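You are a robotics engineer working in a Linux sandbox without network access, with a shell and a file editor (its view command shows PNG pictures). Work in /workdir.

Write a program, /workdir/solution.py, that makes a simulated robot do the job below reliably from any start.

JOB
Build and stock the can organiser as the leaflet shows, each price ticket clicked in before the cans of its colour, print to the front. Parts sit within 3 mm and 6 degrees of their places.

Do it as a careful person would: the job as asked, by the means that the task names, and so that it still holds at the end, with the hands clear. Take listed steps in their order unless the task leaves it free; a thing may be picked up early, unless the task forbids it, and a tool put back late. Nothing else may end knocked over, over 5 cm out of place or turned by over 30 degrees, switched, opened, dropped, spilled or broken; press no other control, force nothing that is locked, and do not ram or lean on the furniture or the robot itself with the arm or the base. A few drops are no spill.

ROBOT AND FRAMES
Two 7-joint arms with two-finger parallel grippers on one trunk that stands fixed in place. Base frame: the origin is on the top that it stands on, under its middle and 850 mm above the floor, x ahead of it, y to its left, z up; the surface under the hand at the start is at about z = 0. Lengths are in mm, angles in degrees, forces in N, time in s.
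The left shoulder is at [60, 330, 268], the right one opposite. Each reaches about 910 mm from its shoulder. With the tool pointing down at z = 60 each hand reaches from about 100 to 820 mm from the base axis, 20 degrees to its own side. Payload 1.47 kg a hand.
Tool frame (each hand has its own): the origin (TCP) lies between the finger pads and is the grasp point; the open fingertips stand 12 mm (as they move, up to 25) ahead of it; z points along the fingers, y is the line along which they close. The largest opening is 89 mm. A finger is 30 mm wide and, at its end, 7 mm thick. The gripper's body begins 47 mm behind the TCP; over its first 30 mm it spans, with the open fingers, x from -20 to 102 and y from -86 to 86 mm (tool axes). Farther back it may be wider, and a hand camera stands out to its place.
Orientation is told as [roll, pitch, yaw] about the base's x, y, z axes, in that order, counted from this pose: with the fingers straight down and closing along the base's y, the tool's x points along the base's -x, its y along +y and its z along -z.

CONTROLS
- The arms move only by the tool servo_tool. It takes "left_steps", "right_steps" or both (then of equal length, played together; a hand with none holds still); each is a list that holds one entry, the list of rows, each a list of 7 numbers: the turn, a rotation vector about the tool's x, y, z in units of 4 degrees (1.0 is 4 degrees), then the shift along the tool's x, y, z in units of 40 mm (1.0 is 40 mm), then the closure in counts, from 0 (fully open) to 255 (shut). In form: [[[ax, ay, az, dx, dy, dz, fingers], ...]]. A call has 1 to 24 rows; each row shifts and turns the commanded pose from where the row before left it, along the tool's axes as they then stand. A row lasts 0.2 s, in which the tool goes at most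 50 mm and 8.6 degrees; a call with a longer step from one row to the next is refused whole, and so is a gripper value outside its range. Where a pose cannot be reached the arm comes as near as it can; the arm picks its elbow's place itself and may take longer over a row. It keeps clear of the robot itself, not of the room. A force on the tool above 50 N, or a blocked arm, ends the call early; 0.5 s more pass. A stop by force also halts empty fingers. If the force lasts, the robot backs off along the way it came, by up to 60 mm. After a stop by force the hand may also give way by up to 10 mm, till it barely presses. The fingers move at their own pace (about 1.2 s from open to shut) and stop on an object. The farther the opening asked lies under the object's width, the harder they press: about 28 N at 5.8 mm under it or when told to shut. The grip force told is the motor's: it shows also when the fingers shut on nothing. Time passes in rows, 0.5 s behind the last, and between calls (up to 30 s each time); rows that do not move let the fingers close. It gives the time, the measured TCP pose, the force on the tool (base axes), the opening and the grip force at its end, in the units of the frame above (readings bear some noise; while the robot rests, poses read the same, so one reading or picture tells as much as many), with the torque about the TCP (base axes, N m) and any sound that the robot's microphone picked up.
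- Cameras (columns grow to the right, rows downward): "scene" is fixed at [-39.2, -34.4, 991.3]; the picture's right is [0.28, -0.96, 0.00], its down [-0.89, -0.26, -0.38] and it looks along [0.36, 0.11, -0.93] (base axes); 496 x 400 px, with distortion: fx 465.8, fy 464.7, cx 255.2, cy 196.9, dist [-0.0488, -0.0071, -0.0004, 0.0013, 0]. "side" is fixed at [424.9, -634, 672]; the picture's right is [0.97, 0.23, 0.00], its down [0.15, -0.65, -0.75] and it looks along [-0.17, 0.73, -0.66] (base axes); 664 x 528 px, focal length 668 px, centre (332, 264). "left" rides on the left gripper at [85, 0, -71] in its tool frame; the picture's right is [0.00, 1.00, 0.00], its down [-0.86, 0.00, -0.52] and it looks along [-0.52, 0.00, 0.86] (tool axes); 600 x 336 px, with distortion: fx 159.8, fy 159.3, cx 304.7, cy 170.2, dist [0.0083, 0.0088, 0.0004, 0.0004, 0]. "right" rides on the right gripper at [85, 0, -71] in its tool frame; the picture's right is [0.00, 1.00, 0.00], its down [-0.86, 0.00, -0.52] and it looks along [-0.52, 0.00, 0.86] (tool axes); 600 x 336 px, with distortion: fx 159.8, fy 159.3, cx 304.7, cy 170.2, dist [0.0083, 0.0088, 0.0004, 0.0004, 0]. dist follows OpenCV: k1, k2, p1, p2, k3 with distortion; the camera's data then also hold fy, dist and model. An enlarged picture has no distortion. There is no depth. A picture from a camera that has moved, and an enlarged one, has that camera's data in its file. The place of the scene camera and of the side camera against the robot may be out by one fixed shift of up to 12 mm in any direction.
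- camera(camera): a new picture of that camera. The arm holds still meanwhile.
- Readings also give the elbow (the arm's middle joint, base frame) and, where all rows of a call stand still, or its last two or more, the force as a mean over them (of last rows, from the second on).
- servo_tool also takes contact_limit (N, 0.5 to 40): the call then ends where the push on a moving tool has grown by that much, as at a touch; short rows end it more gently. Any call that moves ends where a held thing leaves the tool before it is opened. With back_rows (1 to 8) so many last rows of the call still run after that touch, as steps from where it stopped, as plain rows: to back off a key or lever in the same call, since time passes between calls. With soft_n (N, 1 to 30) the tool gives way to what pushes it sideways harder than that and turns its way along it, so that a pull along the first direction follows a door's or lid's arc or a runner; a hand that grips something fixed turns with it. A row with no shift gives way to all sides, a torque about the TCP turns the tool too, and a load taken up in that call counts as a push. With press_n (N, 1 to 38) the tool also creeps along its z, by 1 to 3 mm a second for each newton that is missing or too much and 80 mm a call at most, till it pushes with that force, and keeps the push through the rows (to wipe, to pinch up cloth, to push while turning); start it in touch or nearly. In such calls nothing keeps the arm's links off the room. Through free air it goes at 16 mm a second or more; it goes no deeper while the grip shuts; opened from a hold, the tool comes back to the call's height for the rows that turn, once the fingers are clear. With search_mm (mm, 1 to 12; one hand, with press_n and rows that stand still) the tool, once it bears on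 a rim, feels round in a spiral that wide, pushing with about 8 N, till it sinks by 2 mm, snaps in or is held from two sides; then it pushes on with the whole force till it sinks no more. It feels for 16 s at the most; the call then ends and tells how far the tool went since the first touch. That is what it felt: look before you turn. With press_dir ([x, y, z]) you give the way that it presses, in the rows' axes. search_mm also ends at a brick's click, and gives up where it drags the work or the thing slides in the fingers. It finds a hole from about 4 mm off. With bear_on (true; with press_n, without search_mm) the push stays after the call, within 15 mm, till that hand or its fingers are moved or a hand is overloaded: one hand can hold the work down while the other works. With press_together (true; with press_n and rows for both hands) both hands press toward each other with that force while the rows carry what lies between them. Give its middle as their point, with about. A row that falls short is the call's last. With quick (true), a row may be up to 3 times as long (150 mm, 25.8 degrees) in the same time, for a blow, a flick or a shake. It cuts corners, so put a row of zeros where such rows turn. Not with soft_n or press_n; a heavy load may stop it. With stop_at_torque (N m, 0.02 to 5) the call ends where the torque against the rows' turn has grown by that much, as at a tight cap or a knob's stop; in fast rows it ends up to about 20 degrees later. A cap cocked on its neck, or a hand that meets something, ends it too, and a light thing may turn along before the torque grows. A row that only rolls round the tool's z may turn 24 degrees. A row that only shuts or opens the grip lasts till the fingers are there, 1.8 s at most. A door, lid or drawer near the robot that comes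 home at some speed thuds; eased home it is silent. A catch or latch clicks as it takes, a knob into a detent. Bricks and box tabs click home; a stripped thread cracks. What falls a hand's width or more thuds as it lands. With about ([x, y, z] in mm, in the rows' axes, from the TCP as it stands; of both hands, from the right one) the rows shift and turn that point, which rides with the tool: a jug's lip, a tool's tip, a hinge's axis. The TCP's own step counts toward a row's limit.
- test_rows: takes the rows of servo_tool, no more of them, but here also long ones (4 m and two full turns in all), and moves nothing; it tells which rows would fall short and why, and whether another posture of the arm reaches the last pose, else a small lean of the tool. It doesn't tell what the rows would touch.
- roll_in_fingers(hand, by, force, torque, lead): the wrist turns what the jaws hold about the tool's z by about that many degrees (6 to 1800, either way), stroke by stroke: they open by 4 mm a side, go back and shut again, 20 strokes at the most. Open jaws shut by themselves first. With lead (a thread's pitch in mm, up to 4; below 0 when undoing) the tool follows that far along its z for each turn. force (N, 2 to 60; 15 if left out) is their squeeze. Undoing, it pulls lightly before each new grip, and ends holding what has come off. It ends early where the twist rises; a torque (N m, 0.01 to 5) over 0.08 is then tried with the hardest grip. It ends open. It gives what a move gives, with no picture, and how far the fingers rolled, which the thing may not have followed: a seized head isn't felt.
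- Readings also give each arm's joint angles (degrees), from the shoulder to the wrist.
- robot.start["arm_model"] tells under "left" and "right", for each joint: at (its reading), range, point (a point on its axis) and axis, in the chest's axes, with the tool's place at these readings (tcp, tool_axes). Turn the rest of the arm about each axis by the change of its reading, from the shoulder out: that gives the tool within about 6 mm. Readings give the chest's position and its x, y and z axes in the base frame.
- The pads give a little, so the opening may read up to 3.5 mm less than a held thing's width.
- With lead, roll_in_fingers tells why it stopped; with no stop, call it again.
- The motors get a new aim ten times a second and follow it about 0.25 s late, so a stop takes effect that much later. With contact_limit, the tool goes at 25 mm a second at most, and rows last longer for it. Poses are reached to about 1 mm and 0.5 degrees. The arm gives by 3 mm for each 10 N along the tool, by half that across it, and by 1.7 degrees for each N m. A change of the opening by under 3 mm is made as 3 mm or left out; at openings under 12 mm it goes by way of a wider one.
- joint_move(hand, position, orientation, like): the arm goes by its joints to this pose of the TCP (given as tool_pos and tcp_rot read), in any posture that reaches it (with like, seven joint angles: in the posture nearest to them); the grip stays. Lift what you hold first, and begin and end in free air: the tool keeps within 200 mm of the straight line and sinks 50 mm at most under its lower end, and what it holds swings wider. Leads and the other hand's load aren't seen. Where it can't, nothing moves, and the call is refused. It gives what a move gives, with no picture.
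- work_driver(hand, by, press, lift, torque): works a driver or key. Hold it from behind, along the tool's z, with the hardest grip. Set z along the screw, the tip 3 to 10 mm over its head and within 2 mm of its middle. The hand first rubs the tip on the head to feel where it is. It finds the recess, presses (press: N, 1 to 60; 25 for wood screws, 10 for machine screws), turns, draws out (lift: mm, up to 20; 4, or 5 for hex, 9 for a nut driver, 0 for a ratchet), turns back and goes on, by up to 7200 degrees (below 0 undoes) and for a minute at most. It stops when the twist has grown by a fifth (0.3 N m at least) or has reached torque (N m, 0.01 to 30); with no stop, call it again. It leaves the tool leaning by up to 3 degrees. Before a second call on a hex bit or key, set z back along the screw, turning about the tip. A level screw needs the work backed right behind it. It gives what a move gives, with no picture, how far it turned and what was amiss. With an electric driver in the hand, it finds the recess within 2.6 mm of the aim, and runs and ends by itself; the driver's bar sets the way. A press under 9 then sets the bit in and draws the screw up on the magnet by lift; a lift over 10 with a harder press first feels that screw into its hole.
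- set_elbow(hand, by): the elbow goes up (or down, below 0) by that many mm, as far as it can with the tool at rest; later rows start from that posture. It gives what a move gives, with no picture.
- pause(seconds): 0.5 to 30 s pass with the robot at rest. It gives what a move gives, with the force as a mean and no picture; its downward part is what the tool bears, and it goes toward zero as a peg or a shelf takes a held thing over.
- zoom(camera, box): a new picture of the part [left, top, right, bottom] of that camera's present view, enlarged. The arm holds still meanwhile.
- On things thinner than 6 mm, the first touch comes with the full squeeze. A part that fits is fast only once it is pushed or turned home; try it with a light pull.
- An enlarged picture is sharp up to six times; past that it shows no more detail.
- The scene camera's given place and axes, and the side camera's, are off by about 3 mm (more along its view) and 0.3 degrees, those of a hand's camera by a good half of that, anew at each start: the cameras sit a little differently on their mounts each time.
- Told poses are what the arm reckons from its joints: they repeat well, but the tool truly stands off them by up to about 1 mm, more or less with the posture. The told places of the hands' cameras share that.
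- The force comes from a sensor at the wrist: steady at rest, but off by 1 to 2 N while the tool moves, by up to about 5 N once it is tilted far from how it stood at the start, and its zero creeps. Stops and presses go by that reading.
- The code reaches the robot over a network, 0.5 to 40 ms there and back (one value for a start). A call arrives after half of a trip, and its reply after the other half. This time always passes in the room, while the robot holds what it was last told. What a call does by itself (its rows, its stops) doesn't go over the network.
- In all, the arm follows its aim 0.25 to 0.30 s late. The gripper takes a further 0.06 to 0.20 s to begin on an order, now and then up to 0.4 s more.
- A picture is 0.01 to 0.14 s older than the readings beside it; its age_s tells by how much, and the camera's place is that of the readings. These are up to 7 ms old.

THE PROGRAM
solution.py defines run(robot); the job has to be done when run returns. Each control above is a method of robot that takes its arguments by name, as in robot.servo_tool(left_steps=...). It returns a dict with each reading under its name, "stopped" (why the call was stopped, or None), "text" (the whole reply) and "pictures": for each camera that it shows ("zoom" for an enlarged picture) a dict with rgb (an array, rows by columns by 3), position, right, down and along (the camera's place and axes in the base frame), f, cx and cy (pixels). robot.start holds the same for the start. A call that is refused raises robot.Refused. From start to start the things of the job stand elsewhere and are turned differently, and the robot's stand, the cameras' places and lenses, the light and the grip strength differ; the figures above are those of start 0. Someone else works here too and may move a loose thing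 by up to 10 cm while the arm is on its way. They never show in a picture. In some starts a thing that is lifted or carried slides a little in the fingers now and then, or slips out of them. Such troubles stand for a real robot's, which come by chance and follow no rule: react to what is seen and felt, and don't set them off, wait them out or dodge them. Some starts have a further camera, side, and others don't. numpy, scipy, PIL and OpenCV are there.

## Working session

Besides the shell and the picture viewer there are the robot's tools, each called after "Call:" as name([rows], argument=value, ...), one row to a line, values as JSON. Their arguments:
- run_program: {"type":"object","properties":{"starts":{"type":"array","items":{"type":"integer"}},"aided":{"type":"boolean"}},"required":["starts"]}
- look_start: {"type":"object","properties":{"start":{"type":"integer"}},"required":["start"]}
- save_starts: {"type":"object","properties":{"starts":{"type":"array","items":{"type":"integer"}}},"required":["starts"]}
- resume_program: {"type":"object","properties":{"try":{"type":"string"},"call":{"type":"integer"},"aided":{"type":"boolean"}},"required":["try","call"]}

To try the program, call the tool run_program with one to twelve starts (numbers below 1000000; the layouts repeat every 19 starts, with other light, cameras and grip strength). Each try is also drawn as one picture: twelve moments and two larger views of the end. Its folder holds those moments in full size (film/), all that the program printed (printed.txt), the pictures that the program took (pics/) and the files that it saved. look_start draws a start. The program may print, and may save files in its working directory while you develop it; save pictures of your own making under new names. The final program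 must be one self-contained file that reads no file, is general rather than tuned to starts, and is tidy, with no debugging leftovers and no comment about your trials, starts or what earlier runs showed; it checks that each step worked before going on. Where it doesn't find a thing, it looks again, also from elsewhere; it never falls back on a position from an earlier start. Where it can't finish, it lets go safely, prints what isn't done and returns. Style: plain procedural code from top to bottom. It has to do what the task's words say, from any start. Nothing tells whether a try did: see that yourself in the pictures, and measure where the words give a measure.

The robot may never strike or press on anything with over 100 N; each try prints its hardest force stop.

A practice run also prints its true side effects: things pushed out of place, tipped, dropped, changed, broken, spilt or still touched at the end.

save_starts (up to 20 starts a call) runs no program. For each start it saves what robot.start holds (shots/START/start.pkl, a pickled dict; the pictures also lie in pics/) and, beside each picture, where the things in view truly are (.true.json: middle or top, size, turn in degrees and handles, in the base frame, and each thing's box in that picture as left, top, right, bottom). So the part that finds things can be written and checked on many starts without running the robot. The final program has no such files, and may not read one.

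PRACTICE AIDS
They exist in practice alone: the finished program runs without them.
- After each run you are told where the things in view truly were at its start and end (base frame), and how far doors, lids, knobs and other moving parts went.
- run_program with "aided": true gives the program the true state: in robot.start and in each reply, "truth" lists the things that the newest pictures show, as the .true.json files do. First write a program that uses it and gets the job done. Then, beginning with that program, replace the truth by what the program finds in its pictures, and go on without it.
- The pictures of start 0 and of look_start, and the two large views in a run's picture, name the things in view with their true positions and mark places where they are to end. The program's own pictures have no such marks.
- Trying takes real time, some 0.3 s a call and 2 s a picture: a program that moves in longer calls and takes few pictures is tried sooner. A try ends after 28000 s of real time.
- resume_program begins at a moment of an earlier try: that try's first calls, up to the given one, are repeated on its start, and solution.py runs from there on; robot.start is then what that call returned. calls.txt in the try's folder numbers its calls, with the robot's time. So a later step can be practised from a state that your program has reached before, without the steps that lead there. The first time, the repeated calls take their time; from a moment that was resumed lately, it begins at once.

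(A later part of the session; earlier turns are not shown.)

```bash
cd /workdir && ls && wc -l src/*.py && cat build.sh && cat src/a_model.py
```

```text
build.sh
dev
mont.py
pics
runs
shots
solution.py
src
src_bak_024
src_bak_028
src_bak_029
start0
v
zm.py
   382 src/a_model.py
   433 src/b_plan.py
   127 src/c_move.py
   466 src/d_see.py
   685 src/e_job.py
    47 src/z_dev.py
  2140 total
#!/bin/bash
# build.sh [final]
cd /workdir
if [ "$1" = final ]; then cat src/[a-e]_*.py | grep -v '# DEV$' > solution.py
else cat src/[a-e]_*.py src/z_dev.py > solution.py; fi
python3 -c "import ast;ast.parse(open('solution.py').read())" && wc -l solution.py
"""Build and stock the can organiser.

The hand cameras find the rack, the base, the cans and the tickets by fitting their outlines. Then the
leaflet's steps are done in order: each part is measured, gripped, carried, put in by feel and checked.
Parts that slip out are looked for and picked up again; parts that lean or stand aside are righted.

Lengths are in mm and angles in degrees. A pose is a 4 x 4 matrix in the robot's base frame.
A part's own frame lies in the middle of its body's lower face, x along its width and z up.
"""
from functools import lru_cache
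from itertools import islice, product
from types import SimpleNamespace

import cv2
import numpy as np
from scipy.ndimage import gaussian_filter
from scipy.optimize import least_squares
from scipy.spatial.distance import cdist
from scipy.spatial.transform import Rotation

HANDS = ("left", "right")
PLATES = ("tall stop", "low stop", "divider")

# Width, thickness and height of each body, the cut at its top corners, and where its tabs are.
SIZES = {"tall stop": (52, 4, 75), "low stop": (52, 4, 40), "divider": (140, 4, 55),
         "ticket": (47.8, 7.4, 30), "can": (53, 53, 111)}
CORNER_CUTS = {"tall stop": 8, "low stop": 8, "divider": 15, "ticket": 1}
TABS = {"tall stop": (0,), "low stop": (0,), "divider": (-40, 40), "ticket": (0,), "can": ()}
TAB_WIDTH, TAB_DEPTH = 24, 10
SLOT_SIZE = (24.6, 4.6)
# A ticket's label: width, lower and upper edge. A can's rim: radii. Its pull tab: size and middle.
LABEL = (40.2, 2.8, 23.4)
RIM_RADII = (21, 21.4, 21.8, 22.2, 22.6)
PULL_TAB = ((13.4, 24), (0, -6.2, 108.7))
# Weights on red, green and blue that make a thing of each colour stand out from grey.
TINTS = {"red": (1, -0.5, -0.5), "green": (-0.7, 1, -0.3), "blue": (-0.8, 0, 0.8),
         "orange": (0.7, 0, -0.7), "white": (0.33, 0.33, 0.33), "black": (-0.33, -0.33, -0.33)}

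# The organiser's base: x runs from its front edge to the back, y to the left.
BASE_SIZE = (190, 226, 18)
LANES = {"black": 66, "orange": 0, "blue": -66}
TOLERANCE = 3
# The leaflet's steps in order: kind of part, colour, and x, y and yaw of its place on the base.
LEAFLET = (
    [("tall stop", "red", 62, y, -90) for y in (0, -66, 66)]
    + [("low stop", "green", -54, y, -90) for y in (-66, 0, 66)]
    + [("divider", "white", 8, y, 0) for y in (-99, -33, 33, 99)]
    + [("can", colour, 31.5, LANES[colour], 0) for colour in ("orange", "blue", "black")]
    + [("can", colour, -23.6, LANES[colour], 0) for colour in ("orange", "blue", "black")]
    + [("ticket", colour, -80, LANES[colour], -90) for colour in ("blue", "orange", "black")])

# The rack that the plates come in, and the tray with the cans and tickets.
CARRIER_TOP = 16
RACK_SLOTS = ([("tall stop", "red", -58, y, -90) for y in (-72, 0, 72)]
              + [("low stop", "green", -103, y, -90) for y in (-72, 0, 72)]
              + [("divider", "white", 47, y, 0) for y in (-84, -28, 28, 84)])
TICKET_PITCH = 72

# Furniture and goods to keep clear of, as two corners of a box, counted from the rack's middle.
KEEP_OUT = [
    ((-148, 193, 0), (400, 253, 1000)),      # side frame of the shelf
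    ((-198, 173, 0), (-143, 273, 180)),      # packets that hang on it
    ((-800, 305, 0), (400, 400, 1000)),      # curtain
    ((322, -1200, 0), (420, 253, 1000)),     # back rail and wall
    ((-5, -1200, 0), (330, -665, 280)),      # bottles
    ((-125, -1200, 0), (0, -720, 135)),      # other cans
    ((147, -505, 0), (330, 0, 60)),          # the leaning leaflet, in steps
    ((175, -505, 0), (330, 0, 130)),
    ((210, -505, 0), (330, 0, 200)),
    ((245, -505, 0), (330, 0, 275))]
# Room to leave to the furniture and to the idle arm: as wanted, and at the least.
MARGINS = ((15, 22), (3, 18))

# The arms: shoulder, step from each joint to the next, joint ranges, and capsules round the links
# of the left arm (link, two ends in that link's frame, radius). The right arm is its mirror image.
SHOULDERS = {"left": (60, 330, 268), "right": (60, -330, 268)}
JOINT_STEPS = [(0, 0, 0), (0, 0, 0), (0, 0, 293), (52.5, 0, 0), (-77.5, 0, 342.5), (0, 0, 0),
               (-76, 0, 97)]
TOOL_LENGTH = 149.9
JOINT_LOW = np.array([-170, -110, -150, 15, -130, -60, -171])
JOINT_HIGH = np.array([170, 110, 150, 176, 130, 150, 171])
# A posture in which the arm is at ease, and how far each joint may be from it where the hands meet.
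EASY_JOINTS = np.array([35, -5, -15, 110, 0, 70, 0])
EASY_SPAN = np.array([75, 45, 80, 48, 100, 52, 160])
LINK_CAPSULES = [
    (0, (0, 0, -100), (0, 0, 0), 50), (0, (0, 10, 0), (0, -50, 0), 50),
    (1, (0, -85, 0), (0, -85, 90), 52), (1, (0, -85, 100), (0, 0, 130), 50),
    (1, (0, 0, 130), (0, 0, 200), 48),
    (2, (0, 0, -93), (52, 0, 0), 48), (2, (52, 0, 0), (52, 30, 0), 48),
    (3, (0, 75, 0), (-67, 70, 57), 48), (3, (-77, 70, 67), (-77, 0, 77), 46),
    (3, (-77, 0, 77), (-77, 0, 177), 46),
    (4, (0, 0, -165), (0, 55, -75), 40), (4, (0, 55, -75), (0, 70, 0), 34),
    (5, (0, 40, 0), (0, -10, 0), 40), (5, (0, 0, 0), (-76, 0, 5), 42),
    (5, (-76, 0, -5), (-76, 0, 95), 42)]

# The grippers.
FULL_GAP, GAP_PER_COUNT, SHUT = 88.7, 0.348, 255
FINGER_WIDTH = 30
# How far a held part may have slid down in the fingers.
SAG = 20


# ---------------------------------------------------------------------------------------------
# Poses

def shift(x=0.0, y=0.0, z=0.0):
    pose = np.eye(4)
    pose[:3, 3] = x, y, z
    return pose


def turn(axis, degrees):
    pose = np.eye(4)
    pose[:3, :3] = Rotation.from_euler(axis, degrees, degrees=True).as_matrix()
    return pose


def upright(x, y, z, yaw=0.0):
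    return shift(x, y, z) @ turn("z", yaw)


def nudge(values):
    """The pose for a shift (three numbers) and a rotation vector in degrees (three more)."""
    pose = shift(*values[:3])
    pose[:3, :3] = Rotation.from_rotvec(np.radians(values[3:6])).as_matrix()
    return pose


def inverse(pose):
    return np.linalg.inv(pose)


def transform(pose, points):
    """Points carried by a pose, or by each of a stack of poses."""
    rotation = np.swapaxes(pose[..., :3, :3], -1, -2)
    return np.asarray(points, float) @ rotation + pose[..., None, :3, 3]


def yaw_of(pose):
    return np.degrees(np.arctan2(pose[..., 1, 0], pose[..., 0, 0]))


def wrapped(degrees):
    return (np.asarray(degrees) + 180) % 360 - 180


def unit(vectors):
    return vectors / np.linalg.norm(vectors, axis=-1, keepdims=True)


def tilt_of(pose):
    return np.degrees(np.arccos(np.clip(pose[2, 2], -1, 1)))


def levelled(pose):
    return upright(*pose[:3, 3], yaw_of(pose))


def apart(a, b):
    """Distance and angle between two poses."""
    angle = Rotation.from_matrix(a[:3, :3].T @ b[:3, :3]).magnitude()
    return np.linalg.norm(a[:3, 3] - b[:3, 3]), np.degrees(angle)


DOWN = turn("y", 180)


# ---------------------------------------------------------------------------------------------
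# Kinematics

def link_frames(hand, joints):
    """Poses of the seven links and the tool, for each row of joint angles."""
    angles = np.radians(np.atleast_2d(joints))
    frame, frames = shift(*SHOULDERS[hand]), []
    for i, step in enumerate(JOINT_STEPS):
        a, b = (2, 0) if i % 2 else (0, 1) if hand == "right" else (1, 0)
        link = np.tile(shift(*step), (len(angles), 1, 1))
        link[:, a, a] = link[:, b, b] = np.cos(angles[:, i])
        link[:, b, a] = np.sin(angles[:, i])
        link[:, a, b] = -link[:, b, a]
        frame = frame @ link
        frames.append(frame)
    frames.append(frame @ shift(z=TOOL_LENGTH) @ np.diag([-1, -1, 1, 1]))
    return np.stack(frames, 1)


def follow(hand, joints, goals, rounds):
    """Bring each posture to its goal pose by least joint motion, as the servo does.

    Returns the joint angles, whether the goal was reached, and how far from singular the arm is.
    """
    joints = np.array(joints, float)
    lever, side = 300.0, 1 if hand == "right" else -1
    for _ in range(rounds + 1):
        frames = link_frames(hand, joints)
        tool = frames[:, 7]
        axes = side * frames[:, :7, :3, 2]
        axes[:, 1::2] = frames[:, 1:7:2, :3, 1]
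        arms = (tool[:, None, :3, 3] - frames[:, :7, :3, 3]) / lever
        jacobian = np.concatenate([np.cross(axes, arms), axes], 2)
        twist = Rotation.from_matrix(goals[..., :3, :3] @ np.swapaxes(tool[:, :3, :3], 1, 2))
        error = np.c_[(goals[..., :3, 3] - tool[:, :3, 3]) / lever, twist.as_rotvec()]
        square = np.swapaxes(jacobian, 1, 2) @ jacobian
        step = (jacobian @ np.linalg.solve(square + 1e-3 * np.eye(6), error[..., None]))[..., 0]
        joints += np.degrees(step / np.maximum(1, 2 * np.abs(step).max(1, keepdims=True)))
    agility = np.sqrt(np.abs(np.linalg.eigvalsh(square)[:, 0]))
    return joints, np.abs(error).max(1) < 2e-3, agility


def in_range(joints):
    return ((joints > JOINT_LOW) & (joints < JOINT_HIGH)).all(-1)


def solve_arm(hand, seeds, goals):
    """Postures near the seeds that reach the goals, and whether they do so within the joints' ranges."""
    spins = yaw_of(inverse(link_frames(hand, seeds)[:, 7]) @ goals)
    seeds = seeds + np.outer(spins if hand == "right" else -spins, np.eye(7)[6])
    joints, reached, _ = follow(hand, seeds, goals, 18)
    return wrapped(joints), reached & in_range(wrapped(joints))


def postures(hand, goal, count=28):
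    """Joint angles that reach a pose, with the elbow in many different places."""
    rng = np.random.default_rng(0)
    wrist = transform(goal, [(0, 0, -240)])[0] - SHOULDERS[hand]
    heading = np.degrees(np.arctan2(wrist[1], wrist[0])) * (1 if hand == "right" else -1)
    swing = np.linspace(-110, 110, count)
    seeds = np.tile([heading, 0, 0, 115, 0, 70, 0], (count, 1)).astype(float)
    seeds[:, 0] += swing
    seeds[:, 1] += rng.uniform(-50, 40, count)
    seeds[:, 2] -= swing * rng.uniform(0.3, 1.1, count)
    joints, reached = solve_arm(hand, seeds, goal)
    return joints[reached]


# ---------------------------------------------------------------------------------------------
# Clearance: the robot is a set of balls, everything else a set of boxes and upright cylinders

@lru_cache(None)
def ball_row(start, end, radius, spacing):
    count = int(np.ceil(np.linalg.norm(np.subtract(end, start)) / spacing)) + 1
    return np.c_[np.linspace(start, end, count), np.full(count, radius)]


def link_balls(hand, frames, links=range(6)):
    """Centres and radii of the balls round these links, for each posture."""
    mirror = (1, 1 if hand == "left" else -1, 1)
    rows = [(link, ball_row(start, end, radius, 40))
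            for link, start, end, radius in LINK_CAPSULES if link in links]
    centres = [transform(frames[:, link], balls[:, :3] * mirror) for link, balls in rows]
    return np.concatenate(centres, 1), np.concatenate([balls[:, 3] for _, balls in rows])


def fingertip(gap):
    """How far the fingertips stand ahead of the TCP at this opening."""
    return 24.5 - 12.5 * (max(gap - 25, 0) / 64) ** 2


@lru_cache(None)
def tool_balls(gap):
    """Balls round the gripper and its camera, in the tool's frame."""
    tip, half = fingertip(gap), gap / 2
    rows = [ball_row((0, -34, -66), (0, 34, -66), 19, 17),
            ball_row((0, -26, -90), (0, 26, -90), 27, 26),
            ball_row((0, -14, -120), (0, 14, -120), 38, 28),
            ball_row((0, 0, -150), (0, 0, -200), 42, 50),
            ball_row((-42, 0, -93), (-42, 0, -106), 16, 13),
            ball_row((40, 0, -100), (78, 0, -88), 14, 19),
            ball_row((88, 0, -78), (97, 0, -84), 17, 10)]
    for side in (-1, 1):
        pad, rib = side * (half + 3.3), side * (half + 8.5)
        for z in (tip - 3.3, tip - 13, tip - 24):
            rows.append(ball_row((-12.7, pad, z), (12.7, pad, z), 3.3, 6.5))
        for z in (tip - 11, tip - 22):
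            rows.append(ball_row((-5, rib, z), (5, rib, z), 4, 10))
        rows.append(ball_row((0, side * (half + 8), -24), (0, side * (34 + 0.43 * gap), -45), 15, 14))
    return np.concatenate(rows)


def profile(kind):
    """The corners round the face of a plate or ticket, with its tabs."""
    half, height, cut = SIZES[kind][0] / 2, SIZES[kind][2], CORNER_CUTS[kind]
    corners = [(half, 0), (half, height - cut), (half - cut, height),
               (cut - half, height), (-half, height - cut), (-half, 0)]
    for tab in TABS[kind]:
        left, right = tab - TAB_WIDTH / 2, tab + TAB_WIDTH / 2
        corners += [(left, 0), (left, -TAB_DEPTH), (right, -TAB_DEPTH), (right, 0)]
    return np.insert(np.array(corners, float), 1, 0, axis=1)


def load_balls(kind, in_hand):
    """Balls round a held part, in the tool's frame."""
    if kind == "can":
        foot = [(20 * np.cos(angle), 20 * np.sin(angle), 6, 6.5) for angle in np.radians(range(0, 360, 45))]
        balls = np.r_[foot, ball_row((0, 0, 27), (0, 0, 80), 26.5, 27)] - (0, 0, SAG, 0)
    else:
        end, low = SIZES[kind][0] / 2 - 4, 4 - TAB_DEPTH - SAG
        balls = np.r_[ball_row((-end, 0, low), (end, 0, low), 4, 15), np.insert(profile(kind)[:6], 3, 2, axis=1)]
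    return np.c_[transform(in_hand, balls[:, :3]), balls[:, 3]]


def block(pose, size, radius=0.0):
    """An obstacle that stands on a pose, with its upright edges rounded by the radius."""
    half = np.array(size, float) / 2
    centre = pose @ shift(z=half[2])
    return SimpleNamespace(inward=inverse(centre), half=half - (radius, radius, 0), radius=radius,
                           middle=centre[:3, 3], extent=np.abs(centre[:3, :3]) @ half)


def box(low, high):
    middle = np.add(low, high) / 2
    return block(shift(middle[0], middle[1], low[2]), np.subtract(high, low))


def part_block(part, spread=0.0):
    width, thickness, height = SIZES[part.kind]
    radius = spread + (width / 2 if part.kind == "can" else 0)
    return block(part.pose, (width + 2 * spread, thickness + 2 * spread, height), radius)


def stand_blocks():
    """The table top, the camera mast with its foot, and the arms' pedestals."""
    found = [box((-900, -1500, -100), (1200, 1500, 0)),
             box((-110, -28, 0), (65, 28, 105)), block(shift(), (92, 92, 95), 46),
             block(shift(12, -4, 100) @ turn("y", -15.3), (70, 70, 900), 35)]
    for x, y, _ in SHOULDERS.values():
        found += [block(shift(x, y), (130, 130, 168), 65), block(shift(x, y), (150, 150, 30), 75)]
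    return found


def obstacles(cell, without=None, spread=0.0):
    """The robot's stand, the furniture and the things of the job, as far as they are known."""
    found = stand_blocks() + [box(cell.anchor + low - cell.margins[0], cell.anchor + high + cell.margins[0])
                              for low, high in KEEP_OUT if cell.anchor is not None]
    if cell.base is not None:
        found.append(block(cell.base @ shift(z=-BASE_SIZE[2]), BASE_SIZE))
    return found + [part_block(part, spread) for part in cell.parts if part is not without]


def gaps(blocks, centres, radii):
    """For each set of balls, its gap to each of the obstacles, up to 60 mm."""
    found = np.full((len(centres), len(blocks)), 60.0)
    low, high = (centres - radii[:, None]).min((0, 1)), (centres + radii[:, None]).max((0, 1))
    for i, item in enumerate(blocks):
        if (np.abs(np.clip(item.middle, low, high) - item.middle) - item.extent).max() > 60:
            continue
        x, y, z = (np.abs(transform(item.inward, centres.reshape(-1, 3))) - item.half).T
        flat = (np.sqrt(np.maximum(x, 0) ** 2 + np.maximum(y, 0) ** 2)
                + np.minimum(np.maximum(x, y), 0) - item.radius)
        gap = np.sqrt(np.maximum(flat, 0) ** 2 + np.maximum(z, 0) ** 2) + np.minimum(np.maximum(flat, z), 0)
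        found[:, i] = np.minimum((gap.reshape(len(centres), -1) - radii).min(1), 60)
    return found


def tool_gaps(blocks, poses, balls):
    return gaps(blocks, transform(poses, balls[:, :3]), balls[:, 3])


def arm_gaps(blocks, hand, joints, idle):
    """For each posture, the arm's gaps to the obstacles, to its own shoulder and to the idle arm."""
    frames = link_frames(hand, joints)
    centres, radii = link_balls(hand, frames, range(1, 6))
    body = tool_balls(50)
    body = body[body[:, 3] > 10]
    whole = np.concatenate([centres, transform(frames[:, 7], body[:, :3])], 1)
    sizes = np.r_[radii, body[:, 3]]
    other_arm = (cdist(whole.reshape(-1, 3), idle[:, :3]) - idle[:, 3]).min(1).reshape(len(whole), -1)
    shoulder, shoulder_radii = link_balls(hand, frames, (0, 1))
    wrist = len(link_balls(hand, frames[:1], (1, 2, 3))[1]) + 2
    own = np.linalg.norm(whole[:, wrist:, None] - shoulder[:, None], axis=3) - shoulder_radii
    return np.c_[gaps(blocks, centres, radii), (own.min(2) - sizes[wrist:]).min(1) - 10,
                 (other_arm - sizes).min(1)]


def arm_as_balls(cell, hand, joints):
    """An idle arm as balls, with the room that the robot keeps round it."""
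    frames = link_frames(hand, joints)
    centres, radii = link_balls(hand, frames)
    balls = tool_balls(FULL_GAP)
    balls = balls[balls[:, 3] > 10]
    centres = np.r_[centres[0], transform(frames[0, 7], balls[:, :3])]
    return np.c_[centres, np.r_[radii, balls[:, 3]] + cell.margins[1]]
```

```bash
cd /workdir && cat src/b_plan.py
```

```text
# ---------------------------------------------------------------------------------------------
# Planning

def other(hand):
    return "left" if hand == "right" else "right"


def active_first(cell):
    return cell.active, other(cell.active)


def travel_time(a, b):
    change = np.abs(a - b)
    return (change.max(-1) + 0.15 * change.sum(-1)) / 60


def route(cell, hand, start, goal):
    """Postures to pass on the way to the goal, each reached by a straight joint move, or None."""
    held = cell.held[hand]
    blocks = obstacles(cell, held and held.part, spread=12)
    idle = arm_as_balls(cell, other(hand), joints_of(cell, other(hand)))
    balls = tool_balls(round(float(reading(cell, hand, "finger_gap"))))
    if held:
        balls = np.r_[balls, load_balls(held.part.kind, held.in_hand)]

    def spare(joints):
        tools = link_frames(hand, joints)[:, 7]
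        return np.c_[tool_gaps(blocks, tools, balls) - 8, arm_gaps(blocks, hand, joints, idle) - 15]

    def free(a, b):
        joints = np.linspace(a, b, int(np.abs(a - b).max() / 3) + 3)
        allowed = np.minimum(spare(joints[[0, -1]]).min(0), 0) - 2
        return all((spare(some) > allowed).all() for some in (joints[1::5], joints))

    if free(start, goal):
        return [goal]
    rng = np.random.default_rng(0)
    share = rng.uniform(0, 1, (400, 1))
    stops = start + share * (goal - start) + rng.normal(size=(400, 7)) * rng.uniform(4, 35, (400, 1))
    for end in (start, goal):
        raised = np.array([shift(z=z) for z in (40, 90, 150)]) @ link_frames(hand, end)[0, 7]
        stops = np.r_[stops, follow(hand, [end] * 3, raised, 8)[0]]
    stops = stops[in_range(stops) & (link_frames(hand, stops)[:, 7, 2, 2] < -0.5)]
    stops = stops[spare(stops).min(1) > 8]
    stops = stops[np.argsort(travel_time(start, stops) + travel_time(stops, goal))][:120]
    from_start, to_goal = [], []
    for stop in stops:
        first, second = free(start, stop), free(stop, goal)
        if first and second:
            return [stop, goal]
        from_start += [stop] * first
        to_goal += [stop] * second
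    pairs = sorted(((a, b) for a in from_start for b in to_goal), key=lambda pair: travel_time(*pair))
    return next(([a, b, goal] for a, b in pairs[:120] if free(a, b)), None)


def stances(blocks, hand, idle, pose, offset):
    """Postures this far off a pose from which the servo can go straight to it, with costs."""
    top = joints = postures(hand, shift(*offset) @ pose)
    fine, cost = np.ones(len(top), bool), np.zeros(len(top))
    for rest in np.linspace(offset, 0, int(np.ceil(np.linalg.norm(offset) / 45)) + 1):
        if not fine.any():
            return top[:0], cost[:0]
        joints, reached, agility = follow(hand, joints, shift(*rest) @ pose, 3)
        room = arm_gaps(blocks, hand, joints, idle).min(1)
        fine &= reached & in_range(joints) & (room > 6) & (agility > 0.06)
        margin = np.minimum(joints - JOINT_LOW, JOINT_HIGH - joints).min(1)
        cost = np.maximum(cost, np.maximum(45 - room, 0) ** 2 / 150 + np.maximum(0.2 - agility, 0) * 40
                          + np.maximum(8 - margin, 0) / 4 + np.abs(joints[:, [2, 4]]).sum(1) / 90)
    return top[fine], cost[fine]


def rest_posture(cell, hand):
    """A high posture as far out as there is room, with the bulge of the shoulder turned to the back."""
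    blocks = obstacles(cell)
    joints = np.array([(85, -8, heading - 85, 85, 0, 95, -130) for heading in range(-25, 30, 5)], float)
    frames = link_frames(hand, joints)
    room = np.minimum(gaps(blocks, *link_balls(hand, frames, range(2, 6))),
                      tool_gaps(blocks, frames[:, 7], tool_balls(FULL_GAP))).min(1)
    return joints[np.argmax(np.minimum(room, 50))]


def grasp(kind, spin, lean):
    """The tool's pose in the part's frame, leaning about the line along which the fingers close."""
    if kind == "ticket":
        # By its two ends, and a little to the front, where the dividers leave room.
        hold = upright(0, -4, SIZES[kind][2] + 2, spin + 90)
    else:
        hold = upright(0, 0, SIZES[kind][2] - 14, spin)
    return hold @ turn("y", lean) @ DOWN @ shift(z=-10)


def leans(kind):
    sizes = (7, 10, 14, 20, 30) if kind == "ticket" else (15, 30, 45)
    return [0] + [side * size for size in sizes for side in (1, -1)]


def all_grasps(kind):
    """Every way to hold a plate or ticket, each with a cost: by its faces from any side, or by two edges."""
    width, thickness, height = SIZES[kind]
    found = [(grasp(kind, spin, lean), abs(lean) / 5 + spin % 180 / 20)
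             for lean in leans(kind) for spin in range(0, 360, 90 if "stop" in kind else 180)]
    sides = ([(x, height - 14, 0) for x in {0, *TABS[kind]}] + [(x, 0, 180) for x in TABS[kind]]
             + [(side * (width / 2 - 14), height / 2, side * 90) for side in (1, -1)])
    for (x, z, side), lean, spin, back in product(sides, (0, 25, -25, 45, -45), (0, 180), (10, 21)):
        tool = shift(x, 0, z) @ turn("y", side + lean) @ turn("z", spin) @ DOWN @ shift(z=-back)
        found.append((tool, abs(lean) / 5 + back / 3))
    levels, spins = ([height / 2], (0, 180)) if kind == "divider" else ((2, 15, height - 12), (90, -90))
    depths = (thickness / 2, 10)
    for z, face, spin, lean, depth in product(levels, (90, -90), spins, (0, 15, -15, 35, -35), depths):
        tips = shift(z=z) @ turn("x", face) @ turn("z", spin) @ shift(z=depth) @ turn("y", lean)
        back = fingertip(grip_width(kind, tips)) + 15 * np.sin(np.radians(abs(lean))) + 0.4
        found.append((tips @ shift(z=-back), abs(lean) / depth + 12 - depth / 2))
    palm = tool_balls(FULL_GAP)[tool_balls(FULL_GAP)[:, 2] < -50]
    room = tool_gaps([block(shift(), SIZES[kind])], np.array([tool for tool, _ in found]), palm)[:, 0]
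    return [option for option, free in zip(found, room) if free > 3]


def grip_width(kind, tool):
    """How wide a part is between the fingers, given the tool's pose in its frame."""
    return SIZES[kind][np.argmax(np.abs(tool[:3, 1]))]


def open_gap(width):
    return width + (18 if width < 9 else 11)


def release_gap(width):
    return width + (12 if width < 9 else 6)


def held_part(part, tool):
    return SimpleNamespace(part=part, in_hand=inverse(tool), width=grip_width(part.kind, tool))


def stands(part):
    return tilt_of(part.pose) < 8


def grasp_frame(part):
    """A part that nearly stands straight, or nearly lies flat, is taken as if it did so exactly."""
    if stands(part):
        return levelled(part.pose)
    slant = np.degrees(np.cross(part.pose[:3, 1], (0, 0, np.sign(part.pose[2, 1]))))
    middle = shift(*transform(part.pose, [(0, 0, SIZES[part.kind][2] / 2)])[0])
    return middle @ nudge([0, 0, 0, *slant * (np.linalg.norm(slant) < 5)]) @ inverse(middle) @ part.pose


def carry_height(cell, part):
    """How far a part is lifted to pass over everything between its two places."""
    tallest = max(SIZES[item.kind][2] for item in cell.parts
                  if item.kind != "can" or part.kind in ("can", "ticket"))
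    return tallest + SAG + 4 + (0 if part.kind == "can" else TAB_DEPTH)


def spins_of(kind):
    return np.arange(0, 360, 3.75 if kind == "can" else 180)


def way_in(tools):
    """The steepest direction from which the open fingers can slide over a part."""
    closing = tools[..., :3, 1]
    return unit((0, 0, 1) - closing * closing[..., 2:])


def room_for(blocks, tools, gap, distances=(0, 12, 30, 60)):
    """The room that the open hand has at these distances on its way in to each of the poses."""
    poses = np.tile(tools, (len(distances), 1, 1, 1))
    poses[..., :3, 3] += np.multiply.outer(distances, way_in(tools))
    return tool_gaps(blocks, poses.reshape(-1, 4, 4), tool_balls(gap)).min(1).reshape(-1, len(tools)).min(0)


def untried(cell, hand, joints):
    """Which of these postures are unlike those that have failed."""
    failed = np.reshape(cell.failed[hand], (-1, 7))
    return (np.abs(joints[:, None] - failed).max(2) > 12).all(1)


def stances_over(cell, hand, part, tool, room):
    """Postures over a pose of the tool that have not failed before: rows of joint angles and cost."""
    idle = arm_as_balls(cell, other(hand), cell.rest[other(hand)])
    joints, cost = stances(obstacles(cell, part), hand, idle, tool, (0, 0, carry_height(cell, part)))
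    return np.c_[joints, cost + max(9 - room, 0) ** 2 / 5][untried(cell, hand, joints)]


def stations(cell, hand, part, tools, gap, wanted=()):
    """Ways to stand over these poses of the tool, one for each spin of a part: spin, posture and cost."""
    spins, room = spins_of(part.kind), room_for(obstacles(cell, part), tools, gap)
    chosen, found = [], []
    for i in np.argsort(-room):
        distinct = all(abs(wrapped(spins[i] - spin)) > 25 for spin in chosen)
        if room[i] > np.clip(room.max() - 1, -1, 1.5) and (distinct or spins[i] % 180 in wanted):
            chosen.append(spins[i])
            found += [(spins[i], *row) for row in stances_over(cell, hand, part, tools[i], room[i])]
    return np.reshape(found, (-1, 9))


def turning_cost(kind, angles):
    """A ticket has to face the front, a can had better, and a plate is the same on both faces."""
    half_round, otherwise = {"ticket": (1e6, 1e6), "can": (10, 20)}.get(kind, (0, 1e6))
    return np.select([angles % 360 == 0, angles % 180 == 0], [0, half_round], otherwise)


def new_plan(part, hand, tool, posture, cost):
    return SimpleNamespace(part=part, hand=hand, grasp=tool, posture=posture, cost=cost, stopover=None)


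def plan_transfer(cell, part, seat, deeper=0):
    """Choose the hand, the grasp and the posture for taking a part that is to go to a pose, or None."""
    best = None
    for lean in leans(part.kind):
        grasps = shift(z=-deeper) @ np.array([grasp(part.kind, spin, lean) for spin in spins_of(part.kind)])
        width = grip_width(part.kind, grasps[0])
        for hand in active_first(cell):
            effort = abs(lean) / 5 + (hand != cell.active) * 3
            if best and best.cost < effort + 9:
                continue
            puts = stations(cell, hand, part, seat @ grasps, release_gap(width))
            if not len(puts):
                continue
            picks = stations(cell, hand, part, grasp_frame(part) @ grasps, open_gap(width), puts[:, 0] % 180)
            if not len(picks):
                continue
            cost = (effort + turning_cost(part.kind, picks[:, None, 0] - puts[:, 0])
                    + (picks[:, 8] + travel_time(joints_of(cell, hand), picks[:, 1:8]))[:, None]
                    + puts[:, 8] + travel_time(picks[:, None, 1:8], puts[:, 1:8]))
            i, j = np.unravel_index(np.argmin(cost), cost.shape)
            if cost[i, j] < (best.cost if best else 1e3):
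                tool = shift(z=-deeper) @ grasp(part.kind, picks[i, 0], lean)
                best = new_plan(part, hand, tool, picks[i, 1:8], cost[i, j])
                best.lean, best.put, best.spin = lean, puts[j, 1:8], picks[i, 0] - puts[j, 0]  # DEV
    return best


def plan_delivery(cell, hand, held, seat):
    """The spin that a held part will have at a pose, the posture over it and the cost, or None."""
    kind = held.part.kind
    tools = np.array([seat @ turn("z", spin) @ inverse(held.in_hand) for spin in spins_of(kind)])
    if tilt_of(tools[0] @ DOWN) > 50:
        return None
    puts = stations(cell, hand, held.part, tools, release_gap(held.width), wanted=[0])
    cost = puts[:, 8] + turning_cost(kind, puts[:, 0]) + travel_time(joints_of(cell, hand), puts[:, 1:8])
    if not len(puts) or cost.min() > 1e3:
        return None
    best = puts[np.argmin(cost)]
    return SimpleNamespace(spin=best[0], posture=best[1:8], cost=cost.min())


def in_reach(cell, part, seat):
    """Whether any hand could put a part into a seat, once it held it from the top."""
    return any(plan_delivery(cell, hand, held_part(part, grasp(part.kind, spin, lean)), seat)
               for lean in leans(part.kind) for hand in HANDS for spin in (0, 180))


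def hands_clear(kind, giving, taking):
    """Whether one hand can take a part by one grasp while the other holds it by another."""
    a = tool_balls(release_gap(grip_width(kind, giving)))
    b = tool_balls(open_gap(grip_width(kind, taking)))
    gap = cdist(transform(giving, a[:, :3]), transform(taking, b[:, :3])) - a[:, 3:] - b[:, 3]
    return gap.min() > 4 and gap[a[:, 3] > 10][:, b[:, 3] > 10].min() > 30


def hand_overs(kind, tool):
    """How often a part that is held by this grasp has to change hands before it is held from the top."""
    if tilt_of(tool @ DOWN) < 50:
        return 0
    tops = [shift(x) @ grasp(kind, spin, lean) for x in TABS[kind] for spin in (0, 180) for lean in (0, 25, -25)]
    return 1 if any(hands_clear(kind, tool, top) for top in tops) else 2


def plan_pick_up(cell, part, seat):
    """Choose the hand, the grasp and the posture for picking up a plate or ticket however it lies, or None."""
    if part.kind == "can" or not in_reach(cell, part, seat):
        return None
    blocks, pose = obstacles(cell, part), grasp_frame(part)
    lowest = transform(pose, profile(part.kind))[:, 2].min() - abs(pose[2, 1]) * SIZES[part.kind][1] / 2
    floor = block(shift(*pose[:2, 3], min(lowest, CARRIER_TOP) - 50), (400, 400, 50))
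    options = []
    for tool, cost in all_grasps(part.kind):
        tilt, gap = tilt_of(pose @ tool @ DOWN), open_gap(grip_width(part.kind, tool))
        if tilt < 62 and room_for(blocks + [floor], (pose @ tool)[None], gap)[0] > 0.5:
            room = room_for(blocks, (pose @ tool)[None], gap, (6, 18, 36, 60))[0]
            options.append((20 + cost + tilt / 8 + 10 * hand_overs(part.kind, tool), tool, room))
    best = None
    for (effort, tool, room), hand in product(sorted(options, key=lambda option: option[0]), HANDS):
        if best and best.cost < effort + 3:
            break
        if hand_overs(part.kind, tool) == 0 and not plan_delivery(cell, hand, held_part(part, tool), seat):
            effort += 12
        for row in stances_over(cell, hand, part, pose @ tool, room):
            if not best or effort + row[7] < best.cost:
                best = new_plan(part, hand, tool, row[:7], effort + row[7])
                best.lean = "fallen", tilt_of(pose @ tool @ DOWN), hand_overs(part.kind, tool), grip_width(part.kind, tool), room, len(options)  # DEV
    return best


def strain(joints):
    return np.abs((joints - EASY_JOINTS) / EASY_SPAN).max(1)


def plan_meeting(cell, part, grasps):
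    """Where in the air both hands can hold a part by these grasps: its pose, and the postures to start from."""
    left, right = grasps["left"], grasps["right"]
    across = unit(right[:3, 2] - left[:3, 2])
    ahead = unit(np.cross(left[:3, 2] + 0.01 * left[:3, 0], across))
    middle = shift(*(left[:3, 3] + right[:3, 3]) / 2)
    middle[:3, :3] = np.transpose([ahead, across, np.cross(ahead, across)])
    rng = np.random.default_rng(0)
    draws = rng.uniform((300, -130, 270, -45, -65, -50), (450, 130, 430, 45, 65, 50), (1200, 6))
    poses = np.array([nudge(draw) for draw in draws]) @ inverse(middle)
    blocks, strains = obstacles(cell, part), np.zeros(len(poses))
    for hand in HANDS:
        tools = poses @ grasps[hand]
        joints, reached = solve_arm(hand, np.tile(EASY_JOINTS, (len(poses), 1)), tools @ shift(z=-35))
        free = tool_gaps(blocks, tools, tool_balls(FULL_GAP)).min(1) > 25
        strains = np.maximum(strains, np.where(reached & free, strain(joints), np.inf))
    for pose in poses[np.argsort(strains)[:min(15, np.sum(strains < 1.3))]]:
        idle, starts = arm_as_balls(cell, other(cell.active), cell.rest[other(cell.active)]), {}
        for hand in active_first(cell):
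            tool = pose @ grasps[hand]
            joints, cost = stances(blocks, hand, idle, tool, -70 * tool[:3, 2])
            usable = (strain(joints) < 1) & untried(cell, hand, joints)
            if not usable.any():
                break
            starts[hand] = joints[usable][np.argmin(cost[usable])]
            idle = arm_as_balls(cell, hand, follow(hand, [starts[hand]], tool, 6)[0][0])
        if len(starts) == 2:
            log(cell, "  meeting", strains.min(), pose, starts["left"], starts["right"])  # DEV
            return pose, starts
    log(cell, "  no meeting", strains.min())  # DEV
    return None


def plan_hand_over(cell, seat):
    """The grasp with which the other hand is to take over the held part, and where they meet, or None."""
    held, taker = cell.held[cell.active], other(cell.active)
    kind, giving, options = held.part.kind, inverse(held.in_hand), []
    for taking, cost in all_grasps(kind) if kind != "can" else ():
        if hands_clear(kind, giving, taking):
            delivery = plan_delivery(cell, taker, held_part(held.part, taking), seat)
            cost += delivery.cost if delivery else 60 + 20 * abs(hand_overs(kind, taking) - 1)
            options.append((cost, taking))
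    log(cell, "  hand-over options", len(options), sorted(option[0] for option in options)[:3])  # DEV
    for _, taking in sorted(options, key=lambda option: option[0])[:20]:
        meeting = plan_meeting(cell, held.part, {cell.active: giving, taker: taking})
        if meeting:
            return SimpleNamespace(grasp=taking, pose=meeting[0], postures=meeting[1])
    return None


def seat_pose(base, step):
    _, _, x, y, yaw = LEAFLET[step]
    return base @ upright(x, y, 0, yaw)


def spare_parts(cell, step):
    """The loose parts that would do for a step: those that lie about, then the farthest first."""
    def order(part):
        distance = apart(part.pose, cell.base)[0]
        return stands(part) and distance > 120, -distance

    parts = [part for part in cell.parts if part.step is None and (part.kind, part.colour) == LEAFLET[step][:2]]
    return sorted(parts, key=order)


def imagine(record, **changes):
    return SimpleNamespace(**{**vars(record), **changes})


def free_slots(cell, part):
    """The places in the rack or on the tray where such a part has stood, and none stands now."""
    others = [item.pose for item in cell.parts if item is not part]
    return [slot for kind, slot in cell.vacated
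            if kind == part.kind and all(apart(slot, pose)[0] > 35 for pose in others)]


def stopovers(cell, part, seat):
    """The free slots from which a part could be taken to its seat."""
    for slot, spin in product(free_slots(cell, part), (0, 180) if part.kind == "ticket" else (0,)):
        moved = SimpleNamespace(kind=part.kind, pose=slot @ turn("z", spin))
        later = imagine(cell, parts=[moved if item is part else item for item in cell.parts])
        if plan_transfer(later, moved, seat):
            yield moved.pose


def plan_stopover(cell, part, seat):
    """Plan to bring a part to a slot from which it can be taken to its seat, or None."""
    for slot in stopovers(cell, part, seat):
        plan = plan_transfer(cell, part, slot)
        if plan:
            plan.stopover = slot
            return plan
    return None


def plan_step(cell, step):
    """Plan the next move for a step, with as much room to the furniture as can be had, or None."""
    seat = seat_pose(cell.base, step)
    for planners in ((plan_transfer, plan_stopover), (plan_pick_up,)):
        for margins, planner, part in product(MARGINS, planners, spare_parts(cell, step)):
            cell.margins = margins
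            plan = (planner if stands(part) else plan_pick_up)(cell, part, seat)
            if plan:
                return plan
    return None


def hardest_step(cell, base, limit):
    """The cost of the hardest outer part that is still to come, were the base at this pose."""
    worst = 0
    for step in reversed(range(len(LEAFLET))):
        kind, _, _, y, _ = LEAFLET[step]
        spare = [part for part in spare_parts(cell, step) if stands(part)][-1:]
        if spare and kind != "can" and abs(y) >= 66 and worst < limit:
            built = [SimpleNamespace(kind=LEAFLET[i][0], pose=seat_pose(base, i)) for i in range(step)]
            plan = plan_transfer(imagine(cell, base=base, parts=built + spare), spare[0], seat_pose(base, step))
            worst = max(worst, plan.cost if plan else np.inf)
    return worst


def best_slide(cell):
    """How far ahead the base has to be slid so that the hands can reach all of its places."""
    best, lowest = 0, np.inf
    for distance in (0, 25, -25, 45, -45, 70, 100, 130):
        if lowest < 22 or abs(distance) > 45 and lowest < np.inf:
            break
        cost = hardest_step(cell, shift(distance) @ cell.base, lowest - 4)
        if cost < lowest - 4:
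            best, lowest = distance, cost
        log(cell, "   slide", distance, cost)  # DEV
    return best
```

```bash
cd /workdir && cat src/c_move.py src/z_dev.py
```

```text
# ---------------------------------------------------------------------------------------------
# Moving

def call(cell, control, **arguments):
    """Use one of the robot's controls and keep its readings."""
    reply = getattr(cell.robot, control)(**arguments)
    cell.readings.update(reply)
    cell.heard += [sound for sound in ("snap", "thud") if sound in str(reply.get("heard"))]
    for hand, held in cell.held.items():
        if held:
            held.part.pose = tool_pose(cell, hand) @ held.in_hand
    return reply


def reading(cell, hand, name):
    return np.array(cell.readings[f"{hand}_{name}"], float)


def joints_of(cell, hand):
    return reading(cell, hand, "joint angles")


def tool_pose(cell, hand):
    return shift(*reading(cell, hand, "tool_pos")) @ turn("xyz", reading(cell, hand, "tcp_rot")) @ DOWN


def holds(cell, hand):
    return reading(cell, hand, "finger_gap") > 0.7 * cell.held[hand].width - 1.3


def counts_for(gap):
    return int(np.clip(round((FULL_GAP - gap) / GAP_PER_COUNT), 0, SHUT))


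def servo_rows(cell, hand, rows, **options):
    """Play rows of turn and shift with the fingers as last ordered. Returns why they were stopped."""
    rows = [[*map(float, row), cell.counts[hand]] for row in rows]
    for first in range(0, len(rows), 24):
        reply = call(cell, "servo_tool", **{f"{hand}_steps": [rows[first:first + 24]]}, **options)
        if reply["stopped"]:
            cell.aim[hand] = tool_pose(cell, hand)
            return reply["stopped"]
    return None


def servo(cell, hand, *legs, **options):
    """Move in straight lines. Each leg is a pose and the length of a row on the way to it."""
    rows = []
    for goal, stride in legs:
        step = inverse(cell.aim[hand]) @ goal
        twist = Rotation.from_matrix(step[:3, :3]).as_rotvec()
        distance, angle = apart(cell.aim[hand], goal)
        count = int(np.ceil(max(distance / stride, angle / 8, 1)))
        for i in range(count):
            along = Rotation.from_rotvec(-twist * i / count).apply(step[:3, 3])
            rows.append(np.r_[np.degrees(twist) / 4, along / 40] / count)
        cell.aim[hand] = goal
    return servo_rows(cell, hand, rows, **options)


def set_fingers(cell, hand, gap):
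    if cell.counts[hand] != counts_for(gap):
        cell.counts[hand] = counts_for(gap)
        servo_rows(cell, hand, [np.zeros(6)])


def travel(cell, hand, goal):
    """Bring an arm to a posture on a way that is clear. Returns why it was stopped."""
    corners = route(cell, hand, joints_of(cell, hand), goal)
    if corners is None:
        log(cell, "NO WAY", hand, joints_of(cell, hand), goal)  # DEV
        return "no clear way"
    # Only on short moves does the arm surely keep to the straight line between two postures.
    stops = [joints_of(cell, hand)]
    for corner in corners:
        places = link_frames(hand, np.linspace(stops[-1], corner, 9))[:, 7, :3, 3]
        length = np.linalg.norm(np.diff(places, axis=0), axis=1).sum()
        count = int(max(length / 230, np.abs(corner - stops[-1])[:6].max() / 50)) + 1
        stops += list(np.linspace(stops[-1], corner, count + 1)[1:])
    for joints in stops[1:]:
        pose = link_frames(hand, joints)[0, 7]
        angles = Rotation.from_matrix((pose @ DOWN)[:3, :3]).as_euler("xyz", degrees=True)
        try:
            reply = call(cell, "joint_move", hand=hand, position=pose[:3, 3].tolist(),
                         orientation=angles.tolist(), like=joints.tolist())
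        except cell.robot.Refused as refusal:
            log(cell, "REFUSED", hand, joints, str(refusal)[:200])  # DEV
            return str(refusal)
        cell.aim[hand] = tool_pose(cell, hand) if reply["stopped"] else pose
        if reply["stopped"] or np.abs(joints_of(cell, hand) - joints)[4:].max() > 60:
            return reply["stopped"] or "the arm took another posture"
    return None


def arrive(cell, hand, posture):
    """Travel to a posture, and note it as one to avoid if that fails. Returns whether the arm is there."""
    stopped = travel(cell, hand, posture)
    if stopped and (not cell.held[hand] or holds(cell, hand)):
        cell.failed[hand].append(posture)
    return not stopped


def take_turn(cell, hand):
    """Make room for this arm by sending the other one to its rest."""
    if np.abs(joints_of(cell, other(hand)) - cell.rest[other(hand)]).max() > 5:
        stopped = travel(cell, other(hand), cell.rest[other(hand)])
        if stopped:
            raise RuntimeError(f"the {other(hand)} arm cannot get out of the way: {stopped}")
        cell.rest[other(hand)] = joints_of(cell, other(hand))
    cell.active = hand


def hover(cell, hand, poses, height=0):
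    """Bring a hand this high over the one of these poses that is easiest to take. Returns whether it did."""
    blocks = obstacles(cell)
    idle = arm_as_balls(cell, other(hand), cell.rest[other(hand)])
    options = []
    for pose in poses:
        if tool_gaps(blocks, shift(z=height) @ pose[None], tool_balls(FULL_GAP)).min() > 10:
            joints, cost = stances(blocks, hand, idle, pose, (0, 0, height))
            options += zip(cost + travel_time(joints_of(cell, hand), joints), joints)
    if options:
        take_turn(cell, hand)
    options.sort(key=lambda option: option[0])
    return any(travel(cell, hand, joints) is None for _, joints in options[:3])


import time as _time
_T0 = _time.time()
def _fmt(x):
    if isinstance(x, np.ndarray) and x.shape == (4, 4):
        return "<%.1f %.1f %.1f|%.1f>" % (*x[:3, 3], yaw_of(x))
    if isinstance(x, np.ndarray) and x.ndim == 0: x = float(x)
    if isinstance(x, (np.ndarray, list, tuple)):
        return "(" + " ".join(_fmt(v) for v in x) + ")"
    if isinstance(x, (float, np.floating)):
        return ("%.2f" if abs(x) < 1 else "%.1f") % x
    return str(x)
def log(cell, *items, verbose=False):
    with open("log.txt", "a") as f:
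        f.write("%4.0f #%d v%d %s%s\n" % (cell.readings["t"], _N[0], len(_V) - 1, "~" if verbose else "", " ".join(_fmt(x) for x in items)))
def heard(cell):
    return {k: v for k, v in cell.readings.items() if "sound" in k or "heard" in k}
def truth(cell, part, pose=None):
    things = cell.readings.get("truth")
    if not things: return ""
    things = things["things"] if isinstance(things, dict) else things
    c = transform(part.pose if pose is None else pose, [(0, 0, (SIZES[part.kind][2] - (0 if part.kind == "can" else TAB_DEPTH)) / 2)])[0]
    t = min(things, key=lambda t: np.linalg.norm(t["centre"] - c))
    d = np.round(t["centre"] - c, 1)
    if np.linalg.norm(d) > 45: return ""
    return "true d%s yaw %d tilt %s" % (_fmt(d), (t["yaw"] - yaw_of(part.pose if pose is None else pose) + 90) % 180 - 90, t.get("tilt"))
_N = [0]
_call = call
def call(cell, control, **arguments):
    reply = _call(cell, control, **arguments)
    _N[0] += 1
    with open("replies.txt", "a") as f:
        f.write("#%d %s %s\n%s\n" % (_N[0], control, str(arguments)[:420], reply["text"][:1500]))
    if reply["stopped"] and ("contact_limit" not in arguments or "held" in reply["stopped"]): log(cell, "STOP", control, reply["stopped"][:110], verbose="it sank" in reply["stopped"])
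    if reply.get("heard") not in (None, "snap"): log(cell, "HEARD", reply["heard"])
    return reply
import pickle as _pickle, copy as _copy, sys as _sys
_V = []
_look = look
def look(cell, camera, pose=None, size=None):
    view = _look(cell, camera, pose, size)
    state = _copy.deepcopy({k: v for k, v in vars(cell).items() if k not in ("robot", "readings")})
    state["readings"] = {k: v for k, v in cell.readings.items() if k != "pictures"}
    _V.append(dict(state=state, camera=camera, why=_sys._getframe(1).f_code.co_name, covers=list(view.covers)))
    with open("views.pkl", "ab") as f: _pickle.dump(_V[-1], f)
    return view
```

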